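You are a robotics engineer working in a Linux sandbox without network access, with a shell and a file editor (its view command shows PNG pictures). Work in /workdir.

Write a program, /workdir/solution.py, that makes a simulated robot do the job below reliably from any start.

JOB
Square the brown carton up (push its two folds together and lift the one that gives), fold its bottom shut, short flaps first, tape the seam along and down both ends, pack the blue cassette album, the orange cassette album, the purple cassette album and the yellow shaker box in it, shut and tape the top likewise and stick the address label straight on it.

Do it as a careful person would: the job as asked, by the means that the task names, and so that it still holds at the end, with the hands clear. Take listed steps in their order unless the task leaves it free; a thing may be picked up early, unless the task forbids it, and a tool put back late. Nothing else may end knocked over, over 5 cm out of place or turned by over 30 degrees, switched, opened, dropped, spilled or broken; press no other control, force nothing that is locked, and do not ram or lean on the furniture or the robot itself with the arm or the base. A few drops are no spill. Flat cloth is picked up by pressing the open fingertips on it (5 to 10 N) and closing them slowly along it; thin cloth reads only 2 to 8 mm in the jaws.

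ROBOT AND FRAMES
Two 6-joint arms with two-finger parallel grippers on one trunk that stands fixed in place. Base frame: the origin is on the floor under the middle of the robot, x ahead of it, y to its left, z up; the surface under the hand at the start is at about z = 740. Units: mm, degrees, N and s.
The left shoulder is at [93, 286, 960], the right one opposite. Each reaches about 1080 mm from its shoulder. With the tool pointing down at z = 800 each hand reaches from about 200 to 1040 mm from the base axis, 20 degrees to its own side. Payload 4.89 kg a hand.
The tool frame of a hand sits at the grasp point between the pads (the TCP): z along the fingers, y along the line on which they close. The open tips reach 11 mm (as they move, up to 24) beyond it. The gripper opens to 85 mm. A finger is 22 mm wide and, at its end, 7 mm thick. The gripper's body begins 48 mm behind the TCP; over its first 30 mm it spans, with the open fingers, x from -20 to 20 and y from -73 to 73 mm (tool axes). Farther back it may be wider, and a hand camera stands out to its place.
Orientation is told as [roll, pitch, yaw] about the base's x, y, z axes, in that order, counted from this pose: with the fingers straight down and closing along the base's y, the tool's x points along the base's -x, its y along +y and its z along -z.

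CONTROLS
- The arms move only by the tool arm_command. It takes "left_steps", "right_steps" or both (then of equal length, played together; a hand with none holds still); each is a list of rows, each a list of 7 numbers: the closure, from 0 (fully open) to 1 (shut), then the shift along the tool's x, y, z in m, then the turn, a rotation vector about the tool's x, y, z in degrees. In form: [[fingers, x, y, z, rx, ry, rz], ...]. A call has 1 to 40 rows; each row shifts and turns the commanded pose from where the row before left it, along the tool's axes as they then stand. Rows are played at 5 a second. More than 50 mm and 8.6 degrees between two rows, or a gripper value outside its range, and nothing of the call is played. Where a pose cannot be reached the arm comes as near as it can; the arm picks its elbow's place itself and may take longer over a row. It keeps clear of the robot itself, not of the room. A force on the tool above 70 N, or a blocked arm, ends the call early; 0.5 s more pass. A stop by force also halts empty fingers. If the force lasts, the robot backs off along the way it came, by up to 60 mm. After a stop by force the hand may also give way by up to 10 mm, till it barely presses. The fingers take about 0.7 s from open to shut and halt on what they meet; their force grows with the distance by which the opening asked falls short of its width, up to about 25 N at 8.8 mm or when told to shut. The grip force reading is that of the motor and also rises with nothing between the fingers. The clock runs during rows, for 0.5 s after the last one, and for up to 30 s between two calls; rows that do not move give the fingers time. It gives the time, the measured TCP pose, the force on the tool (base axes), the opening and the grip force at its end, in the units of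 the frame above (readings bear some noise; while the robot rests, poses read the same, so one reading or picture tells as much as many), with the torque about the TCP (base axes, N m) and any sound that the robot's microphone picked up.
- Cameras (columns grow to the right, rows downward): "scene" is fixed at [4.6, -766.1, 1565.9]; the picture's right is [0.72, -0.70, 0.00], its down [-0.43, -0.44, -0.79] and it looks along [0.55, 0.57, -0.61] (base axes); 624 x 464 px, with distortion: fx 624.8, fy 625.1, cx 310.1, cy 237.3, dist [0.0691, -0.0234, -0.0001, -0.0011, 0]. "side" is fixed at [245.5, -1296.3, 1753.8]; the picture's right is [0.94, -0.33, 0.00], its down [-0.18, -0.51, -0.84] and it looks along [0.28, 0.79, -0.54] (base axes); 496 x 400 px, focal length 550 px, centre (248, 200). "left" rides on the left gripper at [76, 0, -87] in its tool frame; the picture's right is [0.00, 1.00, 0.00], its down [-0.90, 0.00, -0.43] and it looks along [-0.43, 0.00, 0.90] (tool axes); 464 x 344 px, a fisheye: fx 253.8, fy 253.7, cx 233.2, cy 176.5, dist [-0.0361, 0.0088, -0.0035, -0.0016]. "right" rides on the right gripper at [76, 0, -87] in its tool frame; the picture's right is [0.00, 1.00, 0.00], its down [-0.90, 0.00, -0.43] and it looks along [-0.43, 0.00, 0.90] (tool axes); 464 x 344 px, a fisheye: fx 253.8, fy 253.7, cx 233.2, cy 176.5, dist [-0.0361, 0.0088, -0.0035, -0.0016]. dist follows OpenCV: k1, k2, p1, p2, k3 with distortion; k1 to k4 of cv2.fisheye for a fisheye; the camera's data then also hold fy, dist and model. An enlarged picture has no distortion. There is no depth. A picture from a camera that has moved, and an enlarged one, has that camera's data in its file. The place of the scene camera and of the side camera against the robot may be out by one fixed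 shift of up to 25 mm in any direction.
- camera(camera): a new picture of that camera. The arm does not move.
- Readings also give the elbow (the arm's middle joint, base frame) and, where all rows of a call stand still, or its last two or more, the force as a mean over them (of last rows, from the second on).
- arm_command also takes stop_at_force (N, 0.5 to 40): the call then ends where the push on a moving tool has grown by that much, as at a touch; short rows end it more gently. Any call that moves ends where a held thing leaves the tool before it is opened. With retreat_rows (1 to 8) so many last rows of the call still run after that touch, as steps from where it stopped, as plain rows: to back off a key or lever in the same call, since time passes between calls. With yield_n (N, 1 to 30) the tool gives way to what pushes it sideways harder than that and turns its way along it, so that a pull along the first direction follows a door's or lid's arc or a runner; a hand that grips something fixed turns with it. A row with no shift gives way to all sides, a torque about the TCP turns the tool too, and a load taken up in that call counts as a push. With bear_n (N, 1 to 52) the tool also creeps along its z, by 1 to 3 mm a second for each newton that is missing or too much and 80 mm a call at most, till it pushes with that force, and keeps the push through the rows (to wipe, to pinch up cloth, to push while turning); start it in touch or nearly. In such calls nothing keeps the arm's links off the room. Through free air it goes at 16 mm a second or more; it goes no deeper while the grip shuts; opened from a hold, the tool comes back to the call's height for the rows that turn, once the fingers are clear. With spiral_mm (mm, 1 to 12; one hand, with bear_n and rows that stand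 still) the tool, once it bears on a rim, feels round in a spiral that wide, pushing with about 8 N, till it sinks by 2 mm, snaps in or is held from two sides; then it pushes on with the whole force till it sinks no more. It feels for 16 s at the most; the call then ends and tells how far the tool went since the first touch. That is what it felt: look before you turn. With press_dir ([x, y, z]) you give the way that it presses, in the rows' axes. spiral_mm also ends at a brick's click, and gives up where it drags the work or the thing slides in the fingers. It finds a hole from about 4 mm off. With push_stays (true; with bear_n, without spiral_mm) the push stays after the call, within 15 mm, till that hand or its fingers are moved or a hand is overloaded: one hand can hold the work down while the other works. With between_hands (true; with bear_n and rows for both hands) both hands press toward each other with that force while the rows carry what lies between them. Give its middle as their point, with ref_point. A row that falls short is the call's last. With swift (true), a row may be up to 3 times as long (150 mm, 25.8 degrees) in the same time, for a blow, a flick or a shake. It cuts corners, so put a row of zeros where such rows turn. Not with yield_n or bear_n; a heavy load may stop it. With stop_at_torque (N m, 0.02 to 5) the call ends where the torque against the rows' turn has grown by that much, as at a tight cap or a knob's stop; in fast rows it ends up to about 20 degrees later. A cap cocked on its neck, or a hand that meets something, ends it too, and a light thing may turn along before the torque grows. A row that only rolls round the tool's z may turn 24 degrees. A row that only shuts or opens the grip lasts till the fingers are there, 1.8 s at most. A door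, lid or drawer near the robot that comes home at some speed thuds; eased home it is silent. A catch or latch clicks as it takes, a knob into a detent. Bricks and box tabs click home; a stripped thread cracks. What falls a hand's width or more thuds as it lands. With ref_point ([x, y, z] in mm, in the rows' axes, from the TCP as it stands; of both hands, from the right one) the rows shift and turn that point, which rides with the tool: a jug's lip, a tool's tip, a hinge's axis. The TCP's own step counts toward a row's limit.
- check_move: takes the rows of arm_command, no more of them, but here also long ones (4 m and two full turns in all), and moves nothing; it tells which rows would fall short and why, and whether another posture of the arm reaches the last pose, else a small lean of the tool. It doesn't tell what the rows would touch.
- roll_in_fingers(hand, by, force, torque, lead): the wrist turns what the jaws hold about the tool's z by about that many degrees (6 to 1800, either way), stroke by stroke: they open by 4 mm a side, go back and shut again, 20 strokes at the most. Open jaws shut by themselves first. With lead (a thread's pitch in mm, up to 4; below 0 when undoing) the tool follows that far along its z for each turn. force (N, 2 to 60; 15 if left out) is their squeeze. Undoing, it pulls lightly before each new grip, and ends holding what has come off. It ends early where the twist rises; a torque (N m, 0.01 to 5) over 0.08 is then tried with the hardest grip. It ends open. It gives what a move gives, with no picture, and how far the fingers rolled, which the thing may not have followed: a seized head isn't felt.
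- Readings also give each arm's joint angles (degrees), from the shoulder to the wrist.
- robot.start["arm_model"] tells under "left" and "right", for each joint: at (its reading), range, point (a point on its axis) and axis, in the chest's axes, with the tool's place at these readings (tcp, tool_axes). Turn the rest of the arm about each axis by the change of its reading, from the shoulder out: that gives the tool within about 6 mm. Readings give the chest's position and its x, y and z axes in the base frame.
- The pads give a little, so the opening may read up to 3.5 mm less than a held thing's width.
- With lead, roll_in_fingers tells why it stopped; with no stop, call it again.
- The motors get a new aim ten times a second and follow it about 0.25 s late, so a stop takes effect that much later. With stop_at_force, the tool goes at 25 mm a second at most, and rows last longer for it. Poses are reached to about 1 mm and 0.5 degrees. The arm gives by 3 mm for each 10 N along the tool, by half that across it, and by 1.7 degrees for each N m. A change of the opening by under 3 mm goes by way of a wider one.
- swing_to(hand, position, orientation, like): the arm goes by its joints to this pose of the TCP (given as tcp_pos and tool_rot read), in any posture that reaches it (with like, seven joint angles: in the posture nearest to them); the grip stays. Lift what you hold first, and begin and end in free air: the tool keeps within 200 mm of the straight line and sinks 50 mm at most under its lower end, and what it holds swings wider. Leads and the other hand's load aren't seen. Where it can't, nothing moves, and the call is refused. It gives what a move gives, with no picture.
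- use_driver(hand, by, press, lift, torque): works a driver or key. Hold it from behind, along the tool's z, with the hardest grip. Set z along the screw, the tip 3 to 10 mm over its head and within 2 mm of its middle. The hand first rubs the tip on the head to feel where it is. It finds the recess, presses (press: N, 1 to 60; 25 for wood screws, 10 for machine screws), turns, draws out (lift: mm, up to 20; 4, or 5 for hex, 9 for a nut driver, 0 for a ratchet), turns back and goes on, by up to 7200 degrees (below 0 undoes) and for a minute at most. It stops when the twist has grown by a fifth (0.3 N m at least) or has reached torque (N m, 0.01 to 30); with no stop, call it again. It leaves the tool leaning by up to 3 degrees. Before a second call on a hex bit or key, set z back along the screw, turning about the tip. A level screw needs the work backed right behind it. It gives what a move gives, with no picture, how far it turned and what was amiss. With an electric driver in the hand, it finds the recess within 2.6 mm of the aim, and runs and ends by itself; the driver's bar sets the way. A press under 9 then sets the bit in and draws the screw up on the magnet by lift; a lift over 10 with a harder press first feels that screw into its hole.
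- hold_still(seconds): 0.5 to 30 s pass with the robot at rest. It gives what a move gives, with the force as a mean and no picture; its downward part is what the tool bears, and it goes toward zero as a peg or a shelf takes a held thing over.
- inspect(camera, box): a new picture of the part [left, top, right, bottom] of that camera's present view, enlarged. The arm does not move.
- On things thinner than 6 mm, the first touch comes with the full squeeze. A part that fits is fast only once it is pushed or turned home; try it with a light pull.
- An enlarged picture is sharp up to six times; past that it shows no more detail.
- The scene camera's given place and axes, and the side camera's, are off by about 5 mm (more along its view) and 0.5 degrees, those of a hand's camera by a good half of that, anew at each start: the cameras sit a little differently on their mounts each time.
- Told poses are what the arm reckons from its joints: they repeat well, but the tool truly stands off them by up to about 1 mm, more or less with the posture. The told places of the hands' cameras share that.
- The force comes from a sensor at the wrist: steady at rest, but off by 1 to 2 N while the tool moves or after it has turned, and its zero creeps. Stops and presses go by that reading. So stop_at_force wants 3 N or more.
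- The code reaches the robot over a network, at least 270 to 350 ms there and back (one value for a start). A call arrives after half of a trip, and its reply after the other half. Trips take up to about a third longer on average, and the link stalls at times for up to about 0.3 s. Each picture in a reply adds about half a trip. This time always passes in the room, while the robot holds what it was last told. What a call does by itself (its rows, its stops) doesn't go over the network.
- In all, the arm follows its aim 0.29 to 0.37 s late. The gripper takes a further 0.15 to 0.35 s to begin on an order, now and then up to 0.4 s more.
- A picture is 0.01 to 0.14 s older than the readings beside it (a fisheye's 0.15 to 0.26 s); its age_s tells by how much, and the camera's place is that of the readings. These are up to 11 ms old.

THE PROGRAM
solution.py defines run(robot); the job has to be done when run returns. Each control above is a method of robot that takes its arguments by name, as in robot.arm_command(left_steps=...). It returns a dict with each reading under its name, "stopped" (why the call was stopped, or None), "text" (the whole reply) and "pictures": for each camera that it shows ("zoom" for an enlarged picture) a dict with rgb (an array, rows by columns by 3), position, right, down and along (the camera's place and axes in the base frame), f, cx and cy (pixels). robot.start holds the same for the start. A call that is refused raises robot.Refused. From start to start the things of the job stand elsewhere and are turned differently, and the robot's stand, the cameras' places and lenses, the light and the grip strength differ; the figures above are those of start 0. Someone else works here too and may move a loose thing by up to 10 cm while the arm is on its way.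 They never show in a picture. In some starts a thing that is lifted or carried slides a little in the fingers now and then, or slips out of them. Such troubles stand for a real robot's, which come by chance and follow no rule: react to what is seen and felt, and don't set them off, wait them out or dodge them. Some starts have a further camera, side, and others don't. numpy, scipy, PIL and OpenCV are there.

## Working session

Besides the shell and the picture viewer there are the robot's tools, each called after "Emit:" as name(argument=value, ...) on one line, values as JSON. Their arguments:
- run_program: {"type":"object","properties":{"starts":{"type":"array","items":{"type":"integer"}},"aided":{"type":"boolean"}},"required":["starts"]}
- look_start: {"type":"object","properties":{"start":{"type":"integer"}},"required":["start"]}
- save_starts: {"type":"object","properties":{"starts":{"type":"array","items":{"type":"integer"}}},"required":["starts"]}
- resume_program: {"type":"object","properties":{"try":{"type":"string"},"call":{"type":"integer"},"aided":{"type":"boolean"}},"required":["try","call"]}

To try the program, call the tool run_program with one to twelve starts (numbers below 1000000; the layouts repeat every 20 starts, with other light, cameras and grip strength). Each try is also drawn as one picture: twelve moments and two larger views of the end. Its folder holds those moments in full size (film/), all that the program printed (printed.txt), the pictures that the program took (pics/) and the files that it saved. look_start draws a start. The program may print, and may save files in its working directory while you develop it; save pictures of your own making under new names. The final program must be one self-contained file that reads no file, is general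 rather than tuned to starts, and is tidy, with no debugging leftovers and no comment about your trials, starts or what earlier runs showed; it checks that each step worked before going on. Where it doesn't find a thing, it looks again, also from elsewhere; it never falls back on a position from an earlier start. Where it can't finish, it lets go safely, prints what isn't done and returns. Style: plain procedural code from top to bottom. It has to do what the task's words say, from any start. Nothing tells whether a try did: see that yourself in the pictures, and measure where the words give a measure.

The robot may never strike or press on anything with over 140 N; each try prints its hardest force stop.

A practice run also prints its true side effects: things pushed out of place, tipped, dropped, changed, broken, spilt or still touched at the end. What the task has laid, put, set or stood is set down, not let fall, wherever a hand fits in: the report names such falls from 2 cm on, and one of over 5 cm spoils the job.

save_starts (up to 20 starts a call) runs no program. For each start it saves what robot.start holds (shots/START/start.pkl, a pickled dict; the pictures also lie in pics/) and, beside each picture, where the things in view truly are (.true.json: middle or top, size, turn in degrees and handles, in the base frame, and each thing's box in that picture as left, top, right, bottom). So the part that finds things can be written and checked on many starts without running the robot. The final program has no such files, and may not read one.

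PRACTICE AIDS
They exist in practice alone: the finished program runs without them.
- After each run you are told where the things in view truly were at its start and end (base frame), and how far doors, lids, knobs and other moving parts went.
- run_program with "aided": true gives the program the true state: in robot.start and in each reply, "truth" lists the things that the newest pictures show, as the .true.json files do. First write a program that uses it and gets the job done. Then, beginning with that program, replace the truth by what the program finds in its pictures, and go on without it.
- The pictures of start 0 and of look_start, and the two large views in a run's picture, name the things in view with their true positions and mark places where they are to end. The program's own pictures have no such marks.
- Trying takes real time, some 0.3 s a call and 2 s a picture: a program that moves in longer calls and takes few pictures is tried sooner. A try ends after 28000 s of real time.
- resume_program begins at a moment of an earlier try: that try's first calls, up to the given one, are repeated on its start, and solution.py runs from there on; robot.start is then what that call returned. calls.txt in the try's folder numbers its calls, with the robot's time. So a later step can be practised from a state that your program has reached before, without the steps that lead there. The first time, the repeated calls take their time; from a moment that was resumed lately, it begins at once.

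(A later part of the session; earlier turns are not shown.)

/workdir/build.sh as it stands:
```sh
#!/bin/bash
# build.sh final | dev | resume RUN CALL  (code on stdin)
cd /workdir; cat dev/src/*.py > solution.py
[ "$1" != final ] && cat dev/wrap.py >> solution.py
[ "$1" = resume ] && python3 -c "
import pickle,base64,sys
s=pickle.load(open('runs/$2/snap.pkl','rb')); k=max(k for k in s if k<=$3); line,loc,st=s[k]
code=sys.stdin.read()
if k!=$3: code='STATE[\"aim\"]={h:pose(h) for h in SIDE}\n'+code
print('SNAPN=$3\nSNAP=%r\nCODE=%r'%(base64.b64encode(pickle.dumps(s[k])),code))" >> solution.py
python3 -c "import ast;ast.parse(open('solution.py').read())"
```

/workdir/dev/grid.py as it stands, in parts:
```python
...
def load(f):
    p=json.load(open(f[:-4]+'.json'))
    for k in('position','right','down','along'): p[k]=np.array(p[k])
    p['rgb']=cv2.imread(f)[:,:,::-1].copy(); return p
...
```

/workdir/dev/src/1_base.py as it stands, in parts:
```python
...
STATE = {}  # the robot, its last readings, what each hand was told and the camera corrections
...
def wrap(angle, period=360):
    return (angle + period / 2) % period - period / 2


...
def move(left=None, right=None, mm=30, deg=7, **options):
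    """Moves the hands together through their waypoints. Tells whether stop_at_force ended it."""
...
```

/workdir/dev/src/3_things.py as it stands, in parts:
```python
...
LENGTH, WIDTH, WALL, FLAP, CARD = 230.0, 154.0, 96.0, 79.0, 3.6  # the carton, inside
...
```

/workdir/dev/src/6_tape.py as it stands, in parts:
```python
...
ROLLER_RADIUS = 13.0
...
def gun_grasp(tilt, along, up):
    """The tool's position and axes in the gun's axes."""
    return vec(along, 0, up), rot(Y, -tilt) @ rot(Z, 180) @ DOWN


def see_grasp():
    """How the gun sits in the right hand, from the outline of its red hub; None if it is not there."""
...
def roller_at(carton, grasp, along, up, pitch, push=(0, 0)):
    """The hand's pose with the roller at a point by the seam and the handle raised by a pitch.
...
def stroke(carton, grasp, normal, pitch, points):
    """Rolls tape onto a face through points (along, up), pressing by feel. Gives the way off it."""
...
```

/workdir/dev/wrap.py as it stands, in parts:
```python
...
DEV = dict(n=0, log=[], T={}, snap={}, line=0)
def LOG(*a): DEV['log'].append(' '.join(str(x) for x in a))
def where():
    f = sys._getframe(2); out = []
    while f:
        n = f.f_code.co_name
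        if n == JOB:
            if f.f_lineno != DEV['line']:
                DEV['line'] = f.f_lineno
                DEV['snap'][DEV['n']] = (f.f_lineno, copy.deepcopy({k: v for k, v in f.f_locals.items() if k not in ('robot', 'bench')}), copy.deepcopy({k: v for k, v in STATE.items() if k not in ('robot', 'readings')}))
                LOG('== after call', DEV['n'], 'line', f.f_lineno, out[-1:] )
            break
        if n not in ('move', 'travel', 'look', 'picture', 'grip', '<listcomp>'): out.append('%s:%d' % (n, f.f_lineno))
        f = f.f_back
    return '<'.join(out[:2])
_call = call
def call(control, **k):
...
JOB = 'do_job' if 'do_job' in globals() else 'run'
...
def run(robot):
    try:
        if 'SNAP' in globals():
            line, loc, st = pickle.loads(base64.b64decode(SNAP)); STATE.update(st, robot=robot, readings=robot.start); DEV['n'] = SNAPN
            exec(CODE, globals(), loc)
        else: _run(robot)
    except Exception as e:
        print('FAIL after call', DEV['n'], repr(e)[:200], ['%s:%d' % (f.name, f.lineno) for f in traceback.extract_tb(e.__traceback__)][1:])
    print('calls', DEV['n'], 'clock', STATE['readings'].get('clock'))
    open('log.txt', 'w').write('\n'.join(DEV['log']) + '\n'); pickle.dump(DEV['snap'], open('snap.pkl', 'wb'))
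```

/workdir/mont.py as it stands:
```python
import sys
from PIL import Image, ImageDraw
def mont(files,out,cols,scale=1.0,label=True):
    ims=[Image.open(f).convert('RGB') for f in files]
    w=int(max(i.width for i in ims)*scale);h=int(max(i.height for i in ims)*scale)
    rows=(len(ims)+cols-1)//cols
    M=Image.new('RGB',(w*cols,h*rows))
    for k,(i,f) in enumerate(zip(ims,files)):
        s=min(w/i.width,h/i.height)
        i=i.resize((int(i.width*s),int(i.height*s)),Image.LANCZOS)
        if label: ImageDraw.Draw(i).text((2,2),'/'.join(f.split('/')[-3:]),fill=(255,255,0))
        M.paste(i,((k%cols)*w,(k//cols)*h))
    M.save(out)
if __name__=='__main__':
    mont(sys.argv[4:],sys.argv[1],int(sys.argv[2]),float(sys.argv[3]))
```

```bash
cd /workdir && tail -22 runs/030_start9/printed.txt | cut -c1-200; echo; grep -n -B6 -A3 snap runs/034_start9/printed.txt | cut -c1-200; tail -32 runs/030_start9/solution.py
```

```text
[-55  13   0   8  80] F [-0.7 -0.4  8.8] 22.3 LF [ 1.  2. 11.] off [0.4 0.  0.1]
  !! stopped in row 4 (left hand): the held thing left the tool; the commanded pose is now the measured one
side  l[583  73 931] F[-3 -3 20] r[ 605   -8 1122] F[-2  2 -2] bb=90 bt=2 bw=90 fb=90 lb=90 lw=90 rb=90 rw=90 c[555  18 866] y-26.0
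  !! heard: rip, rip, rip, rip
[70 13  0  7 48] F [0.  0.9 5.9] 22.0 LF [ 1.  4. 19.] off [ 0.4  0.  -0.4]
  !! heard: rip
[108  13   0   5  38] F [0.5 1.5 5.7] 22.0 LF [ 2.  4. 19.] off [0.4 0.  0.1]
[121  10  35   3  38] F [1.9 0.9 1.1] 22.0 LF [ 1.  4. 19.] off [0.4 0.  0.1]
[130   2  60   2  38] F [0.9 0.8 0. ] 22.0 LF [ 1.  4. 19.] off [0.4 0.  0.1]
[132  -4  90   2  38] F [3.7 0.8 1.5] 22.0 LF [ 2.  4. 18.] off [0.4 0.  0.1]
  !! heard: rip
[132 -10  90   5  38] F [5.8 0.7 0.6] 22.3 LF [ 1.  4. 19.] off [1.4 0.  0.1]
  !! heard: rip
[132 -63  90   5  38] F [5.3 0.8 0.8] 22.3 LF [ 2.  3. 18.] off [1.4 0.  0.1]
[132 -63  90   1  44] F [ 0.9  0.6 -0.1] 22.3 LF [ 2.  3. 19.] off [1.4 0.  0.1]
[132 -63  90   1  48] F [2.3 0.9 0.2] 22.3 LF [ 1.  3. 19.] off [1.4 0.  0.1]
  !! heard: snap
[132 -63  90   1  52] F [ 7.9 -0.2  3.2] 22.3 LF [ 1.  3. 18.] off [1.4 0.  0.1]
[165  50  90   0  66] F [0.7 0.4 0.2] 22.3 LF [ 2.  3. 19.] off [1.4 0.  0.1]
  l[583  73 931] F[-3 -2 19] r[ 366  109 1156] F[-3  2 -2] bb=90 bt=2 bw=90 fb=90 lb=90 lw=90 rb=90 rw=90 c[556  18 866] y-26.0
G 38.2 44.9 -2.1
down  [ 486 -405  776] F [-1.3  0.   0.8] T [-0.17, -0.14, 0.35] o 22.0 LF [-2.6 -2.4 -1.8] 

7-    red tape gun {'centre': [534.0, -392.0, 1049.0], 'size': [307.0, 125.0, 58.0], 'yaw': -5.0, 'tilt': 7, 'foot_top_z': [1002.0, 1096.0], 'handles': [[440.0, -400.0, 1060.0]]}
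8-G 39.7 48.4 0.5
9-[-145  -60  -90    0  110] F [ 2.2 -0.4 -2.7] 22.0 LF [ 0.  2. 13.] off [0. 0. 0.]
10-  !! heard: rip
11-[-132  -60  -90    4  110] F [-4.1  0.2 -0.4] 22.0 LF [-1.  2. 13.] off [-0.2 -0.   0. ]
12-[-132  -60  -90    8  110] F [-7.1 -0.7 -0.4] 22.3 LF [ 0.  2. 13.] off [-0.2 -0.   0. ]
13:  !! heard: snap, rip, rip
14-[-132  -10  -90    5   90] F [-4.2  0.2 -0.8] 22.3 LF [ 0.  2. 13.] off [-0.2 -0.   0. ]
15-[-132   -4  -90    4   84] F [-2.5  0.2 -0.3] 22.3 LF [ 0.  2. 13.] off [-0.2 -0.   0. ]
16-[-130    2  -60    4   76] F [-1.5  0.3  1.9] 22.3 LF [ 0.  2. 13.] off [-0.2 -0.   0. ]
--
31-  !! heard: rip
32-[132  -4  90   2  38] F [4.  0.4 1.1] 22.0 LF [ 6.  7. 37.] off [-0.2 -0.  -0.7]
33-[132 -10  90   5  38] F [7.7 0.3 0.4] 22.3 LF [ 5.  7. 37.] off [ 3.1  0.  -0.7]
34-[132 -63  90   5  38] F [5.  0.4 0.7] 22.3 LF [ 5.  7. 37.] off [ 3.1  0.  -0.7]
35-[132 -63  90   1  44] F [ 1.6  0.9 -0.1] 22.3 LF [ 5.  7. 37.] off [ 3.1  0.  -0.7]
36-[132 -63  90   1  48] F [ 1.4  0.6 -0.4] 22.3 LF [ 5.  7. 37.] off [ 3.1  0.  -0.7]
37:  !! heard: snap
38-[132 -63  90   1  52] F [ 2.3  0.6 -0.1] 22.3 LF [ 5.  7. 36.] off [ 3.1  0.  -0.7]
39-[165  50  90   0  66] F [ 1.1  0.2 -0.1] 22.3 LF [ 5.  6. 37.] off [ 3.1  0.  -0.7]
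40-  l[579  79 854] F[-7 -3 37] r[ 358  114 1074] F[-3  2 -3] bb=90 bt=90 bw=90 ft=90 lb=90 lt=90 lw=90 rt=90 c[551  22 790] y154.0
    a=np.radians(a); d=-out*np.sin(a)+Z*np.cos(a); n=out*np.cos(a)+Z*np.sin(a)
    h=-min(n@R@c for c in tip[1])
    return (hinge+d*r+n*(1.8+h+lift)-R@tip[0],R,g)
def lean(d,deg,x): return frame(-Z*np.cos(np.radians(deg))-unit(d)*np.sin(np.radians(deg)),x=x)
def up(q,h): return (q[0]+Z*h,)+q[1:]
def close_flaps(C,t):
    w=np.cross(Z,t); BOTH=(A(0,0,11),OPEN(1)[1])
    RR=lean(w,15,w); RL=lean(t,40,t)
    far=lambda a,r,lift=0: on_flap(C-t*116.8-4*Z+w*22,-t,a,r,RR,OPEN(np.sign(RR[:,1]@-t)),0,lift)
    near=lambda a,r,lift=0: on_flap(C+t*116.8-4*Z+w*26,t,a,r,RL,SHUT,1,lift)
    travel(right=[up(far(0,60,15),50),far(0,60,15)],left=[up(near(0,55,15),50),near(0,55,15)],deg=8); st('pre')
    move(right=[far(a,r) for a,r in((0,60),(20,59),(40,58),(55,58),(60,62),(62,64),(75,70),(85,73),(92,74.3))],left=[near(a,r) for a,r in((0,55),(20,54),(40,52),(55,50),(75,47),(95,44))],mm=12); st('short')
    R2=lean(-w,32,-w)
    first=lambda a,r,lift=0: on_flap(C-w*78.8,-w,a,r,R2,BOTH,0,lift)
    travel(left=[(cur('left')+Z*60+t*50,None,1),(cur('left')+Z*120+t*70-w*110,lean(t-w,30,t-w),1),up(first(0,68,25),40),first(0,68,15)]); st('pre2')
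    move(left=[first(*x) for x in((0,68),(15,65),(30,62),(45,59),(60,57),(75,55),(90,53),(90,53,-6))],mm=12); st('first')
    R3=lean(w,25,w)
    second=lambda a,r,lift=0: on_flap(C+w*78.8-t*40,w,a,r,R3,BOTH,0,lift)
    travel(right=[(cur('right')-RR[:,2]*115,None),up(second(0,68,20),40),second(0,68,15)]); st('pre3')
    move(right=[second(*x) for x in((0,68),(15,65),(30,62),(45,59),(60,56),(75,53),(90,50),(90,50,-6))],mm=12); st('second')
    R4=lean(t,25,t)
    hold=lambda lift: on_flap(C+t*72,t,90,0,R4,BOTH,0,lift)
    travel(left=[(cur('left')+Z*75-w*25,None),(hold(75)[0]-w*40+t*20,R4,0),hold(60)]); move(left=hold(-7),mm=12); st('hold')
    go('right',cur('right')-R3[:,2]*120); st('off')
def run(robot):
    init(robot)
    C=A(555,16,917); t=dirv(154); w=np.cross(Z,t); G=grasp_in_gun(34.8,47.3,-1.5)
    tape(C,t,G)
    go('left',cur('left')+Z*150-w*100)
    put_gun(A(440,-400,773),-5,G_truth())
    look('right',C-t*118-Z*30,-Z*.7+t*.5-w*.6,260,t)
    look('left',C+t*118-Z*30,-Z-t,260,-w)
```

```bash
cd /workdir && python3 mont.py /tmp/m.png 3 1 runs/043_start2/pics/{108_right,149_right,158_left,243_left,326_left,357_left}.png
```

```text
(no output)
```

View /tmp/m.png

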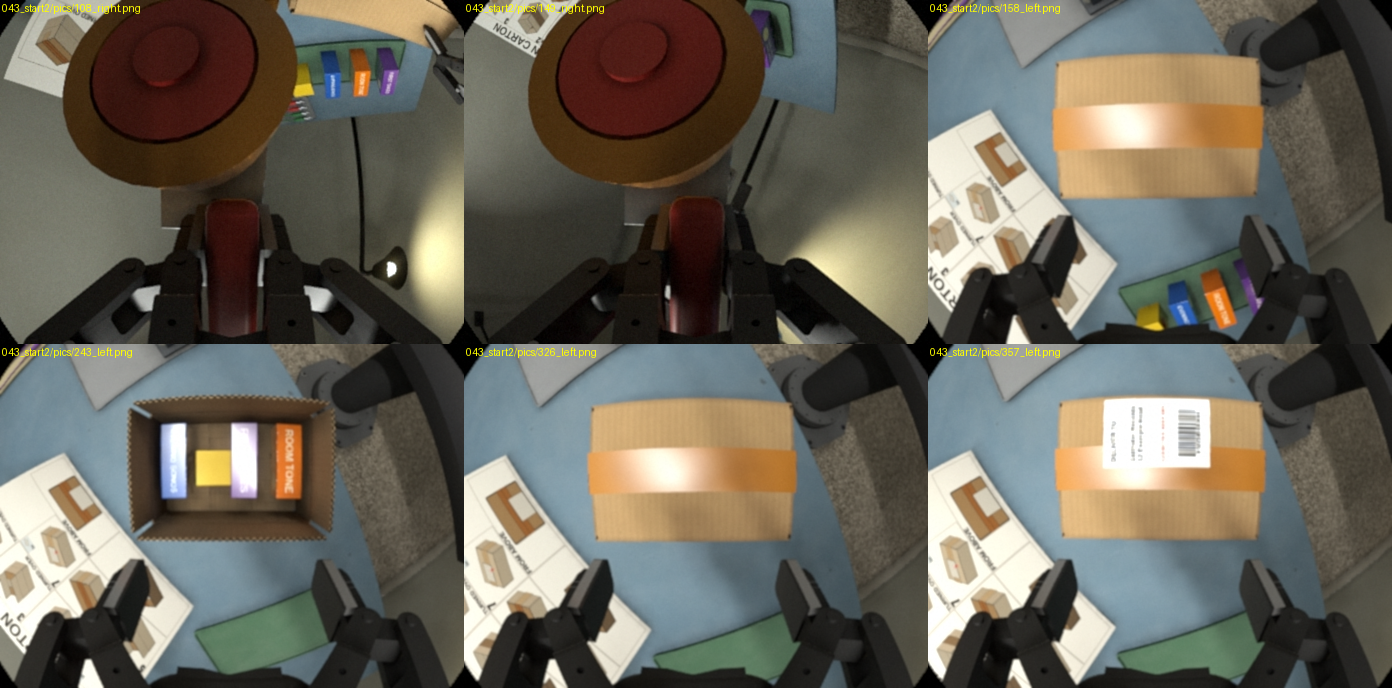

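```bash
cd /workdir && find runs pics shots start0 -name "*zoom*.png" | head -30; ls runs/00[2-5]_start9/pics | head -60 | tr '\n' ' '; cat start0/pics/000_scene.json | head -c 600; grep -il goal shots/*/pics/*.true.json | head -3; python3 -c "
import json,glob
s=set()
for f in glob.glob('/workdir/shots/*/pics/*.true.json'):
    d=json.load(open(f))
    for t in (d if isinstance(d,list) else d.get('things',[])): s.add(t['name'])
print(sorted(s))"
```

```text
runs/033_start9/pics/245_zoom.png
runs/026_start9/pics/152_zoom.png
runs/026_start9/pics/169_zoom.png
runs/026_start9/pics/143_zoom.png
runs/026_start9/pics/165_zoom.png
runs/026_start9/pics/139_zoom.png
runs/026_start9/pics/136_zoom.png
runs/026_start9/pics/132_zoom.png
runs/026_start9/pics/146_zoom.png
runs/026_start9/pics/149_zoom.png
runs/025_start9/pics/130_zoom.png
runs/025_start9/pics/147_zoom.png
runs/025_start9/pics/134_zoom.png
runs/025_start9/pics/141_zoom.png
runs/025_start9/pics/137_zoom.png
runs/025_start9/pics/144_zoom.png
runs/031_start9/pics/168_zoom.png
runs/005_start9/pics/005_zoom.png
runs/005_start9/pics/012_zoom.png
runs/005_start9/pics/009_zoom.png
runs/005_start9/pics/006_zoom.png
runs/005_start9/pics/010_zoom.png
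runs/005_start9/pics/015_zoom.png
runs/036_start9/pics/268_zoom.png
runs/034_start9/pics/302_zoom.png
runs/034_start9/pics/296_zoom.png
runs/034_start9/pics/323_zoom.png
runs/034_start9/pics/313_zoom.png
runs/034_start9/pics/319_zoom.png
runs/034_start9/pics/316_zoom.png
runs/002_start9/pics: 000_left.json 000_left.png 000_right.json 000_right.png 000_scene.json 000_scene.png 000_side.json 000_side.png 001_zoom.json 001_zoom.png 002_zoom.json 002_zoom.png 003_zoom.json 003_zoom.png 004_zoom.json 004_zoom.png 005_zoom.json 005_zoom.png 007_right.json 007_right.png 010_right.json 010_right.png 011_zoom.json 011_zoom.png 013_right.json 013_right.png 014_zoom.json 014_zoom.png  runs/003_start9/pics: 000_left.json 000_left.png 000_right.json 000_right.png 000_scene.json 000_scene.png 000_side.json 000_side.png 004_right.json 004_right.png 005_zoom.json 005_zoom.png 009_right.json 009_right.png 010_zoom.json 010_zoom.png 015_right.json 015_right.png 016_zoom.json 016_zoom.png 020_right.json 020_right.png 021_zoom.json 021_zoom.png 025_right.json 025_right.png 026_zoom.json 026_zoom.png  {"position": [4.6, -766.1, 1565.9], "right": [0.7188, -0.6952, 0.0], "down": [-0.4272, -0.4417, -0.789], "along": [0.5485, 0.5671, -0.6145], "f": 624.8, "cx": 310.1, "cy": 237.3, "fy": 625.1, "dist": [0.0691, -0.0234, -0.0001, -0.0011, 0], "model": "radial", "age_s": 0.043}['address label', 'blue cassette album', 'brown carton', 'brown carton back bottom flap', 'brown carton back top flap', 'brown carton back wall', 'brown carton front bottom flap', 'brown carton front top flap', 'brown carton inside', 'brown carton left bottom flap', 'brown carton left top flap', 'brown carton left wall', 'brown carton right bottom flap', 'brown carton right top flap', 'brown carton right wall', 'carton leaflet',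 'label feeder', 'orange cassette album', 'order tray', 'packing tray', 'purple cassette album', 'red patch plug', 'yellow shaker box']
```

```bash
cd /workdir && python3 mont.py /tmp/m.png 4 0.5 runs/002_start9/pics/*zoom.png runs/003_start9/pics/*zoom.png
```

```text
(no output)
```

View /tmp/m.png

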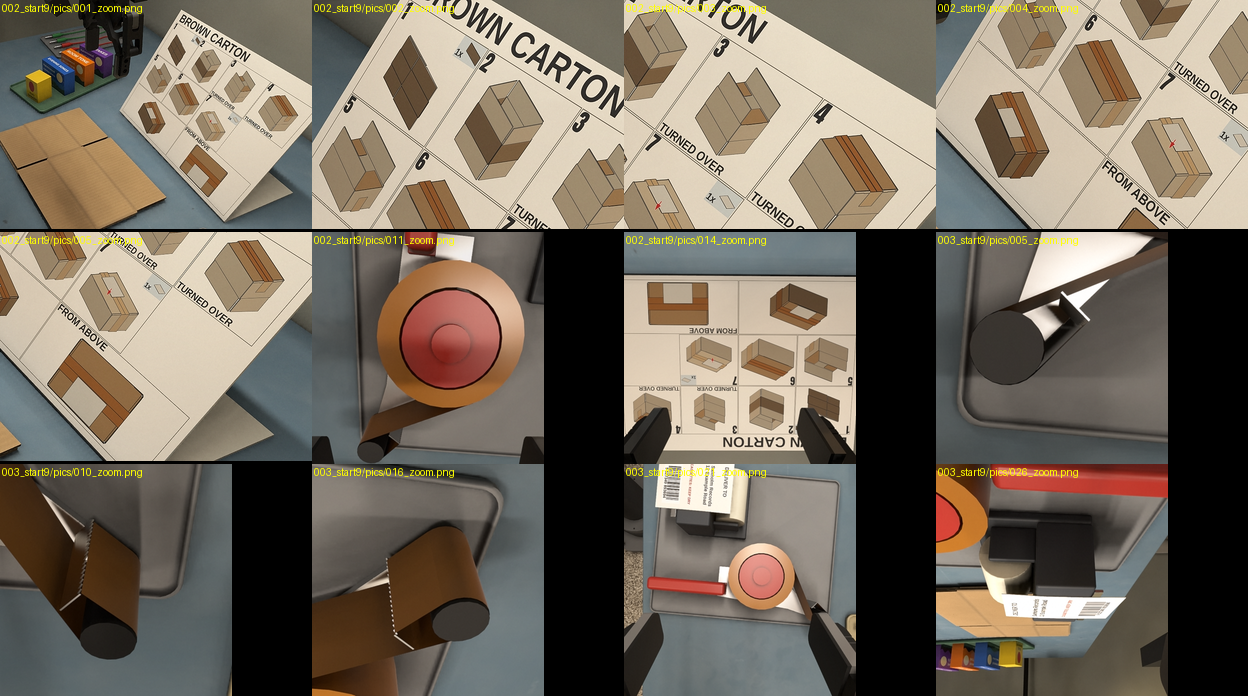

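```bash
cd /workdir && python3 - <<'E'
s=open('dev/wrap.py').read()
a=s.index('def where():'); b=s.index('_call = call')
s=s[:a]+'''def small(loc):
    out = {}
    for k, v in loc.items():
        try:
            if k not in ('robot', 'bench', 'pics', 'pic') and len(pickle.dumps(v)) < 5000: out[k] = copy.deepcopy(v)
        except Exception: pass
    return out
def where():
    f = sys._getframe(2); out = []; loc = {}
    while f:
        n = f.f_code.co_name
        if n in (JOB, '<module>'):
            loc.update(small(f.f_locals))
            if f.f_lineno != DEV['line']: DEV['line'] = f.f_lineno; LOG('== after call', DEV['n'], 'line', f.f_lineno, out[-1:])
            break
        if n not in ('move', 'travel', 'look', 'picture', 'grip', '<listcomp>', 'g'): out.append('%s:%d' % (n, f.f_lineno)); loc.update(small(f.f_locals))
        f = f.f_back
    DEV['snap'][DEV['n']] = (DEV['line'], loc, small({k: v for k, v in STATE.items() if k != 'readings'}))
    return '<'.join(out[:2])
'''+s[b:]
s=s.replace("exec(CODE, globals(), loc)","globals().update({k: v for k, v in loc.items() if k not in globals()}); exec(CODE, globals(), loc)")
open('dev/wrap.py','w').write(s)
E
sed -n 108,112p runs/043_start2/calls.txt | cut -c1-150
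./build.sh resume 043_start2 109 <<'E'
STATE['grip']['right']=1; STATE['holding']={'right'}
grasp=gun_grasp(29.4,48.4,1.5); end=LENGTH/2+CARD+ROLLER_RADIUS
stroke(carton, grasp, (1, 0), 38, [(end, -28), (end, -47)])
STATE['heard']=''
for depth in (56,64,70,74):
    move(right=roller_at(carton, grasp, end+3, -depth, 42), mm=8, deg=3)
    for pitch in (47,50,53,56,59):
        move(right=roller_at(carton, grasp, end, -depth, pitch), mm=8, deg=3); LOG(depth,pitch)
        if 'snap' in STATE['heard']: break
    if 'snap' in STATE['heard']: break
    move(right=roller_at(carton, grasp, end+3, -depth, 42), mm=8, deg=3)
move(right=[roller_at(carton, grasp, end + 35, -60, pitch), roller_at(carton, grasp, end + 35, 50, 66)], mm=20, deg=4)
see_grasp()
E
```

```text
108 272.1 s arm_command
109 273.6 s arm_command
110 275.1 s arm_command
111 277.0 s arm_command
112 278.7 s arm_command
```

Emit:
resume_program(try="043_start2", call=109, aided=true)

```text
start 2: the program ran to its end; ended at 286 s after 8 calls; force stops 0; side effects: to gun is still touched; to carton back bottom is still touched; picture: runs/044_start2/film.png
truly, at the start (base frame, mm): brown carton middle [623.0, 153.0, 742.0], turned -95.0 degrees; blue cassette album middle [748.0, 418.0, 780.0], turned 82.0 degrees; brown carton inside top [582.0, 156.0, 821.0], turned -95.0 degrees; orange cassette album middle [675.0, 425.0, 780.0], turned 84.0 degrees; purple cassette album middle [601.0, 432.0, 780.0], turned 86.0 degrees; yellow shaker box middle [827.0, 420.0, 778.0], turned 88.0 degrees; address label middle [558.0, -251.0, 819.0], turned -87.0 degrees; brown carton back bottom flap middle [523.0, 5.0, 751.0], turned to 0.0 degrees (shut 90.0, open 0.0); brown carton back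 wall middle [611.0, -2.0, 751.0], turned to 178.0 degrees (shut 90.0, open 0.0); label feeder middle [584.0, -250.0, 781.0], turned -87.0 degrees; brown carton back top flap middle [698.0, -9.0, 751.0], turned to 0.0 degrees (shut 90.0, open 0.0); brown carton front bottom flap middle [536.0, 160.0, 742.0], turned to 0.0 degrees (shut 90.0, open 0.0); brown carton left bottom flap middle [543.0, 197.0, 748.0], turned to 0.0 degrees (shut 90.0, open 0.0); order tray middle [709.0, 422.0, 746.0], turned 84.0 degrees; brown carton left wall middle [627.0, 190.0, 748.0], turned to 2.0 degrees (shut 90.0, open 0.0); brown carton front top flap middle [711.0, 145.0, 742.0], turned to 0.0 degrees (shut 90.0, open 0.0)
truly, at the end (base frame, mm): brown carton middle [590.0, -7.0, 866.0], turned -27.0 degrees; blue cassette album middle [748.0, 418.0, 780.0], turned 82.0 degrees; brown carton inside top [626.0, 63.0, 909.0], turned -27.0 degrees; orange cassette album middle [675.0, 425.0, 780.0], turned 84.0 degrees; purple cassette album middle [601.0, 432.0, 780.0], turned 86.0 degrees; yellow shaker box middle [827.0, 420.0, 778.0], turned 88.0 degrees; address label middle [558.0, -251.0, 819.0], turned -87.0 degrees; brown carton back bottom flap middle [644.0, 99.0, 915.0], turned to 90.0 degrees (shut 90.0, open 0.0); brown carton back wall middle [662.0, 134.0, 866.0], turned to 90.3 degrees (shut 90.0, open 0.0); red tape gun middle [467.0, 146.0, 1117.0], turned -27.0 degrees; brown carton right bottom flap middle [695.0, 28.0, 911.0], turned to 89.7 degrees (shut 90.0, open 0.0); brown carton left bottom flap middle [557.0, 99.0, 911.0], turned to 89.7 degrees (shut 90.0, open 0.0); brown carton front bottom flap middle [607.0, 28.0, 915.0], turned to 89.9 degrees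 (shut 90.0, open 0.0); brown carton right wall middle [730.0, 10.0, 866.0], turned to 89.7 degrees (shut 90.0, open 0.0); brown carton left wall middle [522.0, 117.0, 866.0], turned to 89.7 degrees (shut 90.0, open 0.0); brown carton back top flap middle [661.0, 133.0, 779.0], turned to 2.3 degrees (shut 90.0, open 0.0)
truly, parts that move: brown carton back bottom flap turns from 90 (shut) to 0 (open) degrees: 0 at the start, 0 to 90 on the way, 90 at the end; brown carton back wall turns from 90 (shut) to 0 (open) degrees: 178 at the start, 58.5 to 178 on the way, 90.3 at the end; brown carton back top flap turns from 90 (shut) to 0 (open) degrees: 0 at the start, 0 to 2.4 on the way, 2.3 at the end; brown carton front bottom flap turns from 90 (shut) to 0 (open) degrees: 0 at the start, -6.3 to 90 on the way, 89.9 at the end; brown carton left bottom flap turns from 90 (shut) to 0 (open) degrees: 0 at the start, 0 to 89.7 on the way, 89.7 at the end; brown carton left wall turns from 90 (shut) to 0 (open) degrees: 2 at the start, 2 to 121.5 on the way, 89.7 at the end; brown carton front top flap turns from 90 (shut) to 0 (open) degrees: 0 at the start, 0 to 2.8 on the way, 0.7 at the end; brown carton left top flap turns from 90 (shut) to 0 (open) degrees: 0 at the start, 0 to 0 on the way, 0 at the end
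calls 117 clock 285.3
```

```bash
cd /workdir; cut -c1-150 runs/044*/log.txt
```

```text
== after call 109 line 4 ['stroke:882']
110 276s stroke:882 r[ 392  183 1030] F[ 7.6 -0.9  1. ] o22.6
111 277s stroke:886 r[ 405  176 1039] F[0.4 3.7 1.7] o23.3 heard: rip
112 278s stroke:886 r[ 404  176 1019] F[1.9 2.2 1.3] o23.3 heard: rip
== after call 112 line 7 []
113 280s  r[ 404  176 1011] F[ 7.7 -0.5  0.8] o22.9
== after call 113 line 9 []
114 281s  r[ 418  169 1021] F[ 7.2 -0.3  0.5] o22.9
56 47
115 283s  r[ 425  164 1026] F[5.3 0.7 0.7] o22.9 heard: snap
56 50
== after call 115 line 13 []
116 285s  r[ 436  160 1152] F[ 7.2 -0.4 -0.1] o22.6
== after call 116 line 14 ['see_grasp:801']
117 pic right see_grasp:801
   GRASP [44.6  0.  11.4] tau 25.6 true u 48.1 w 1.8 tau 29.7
```

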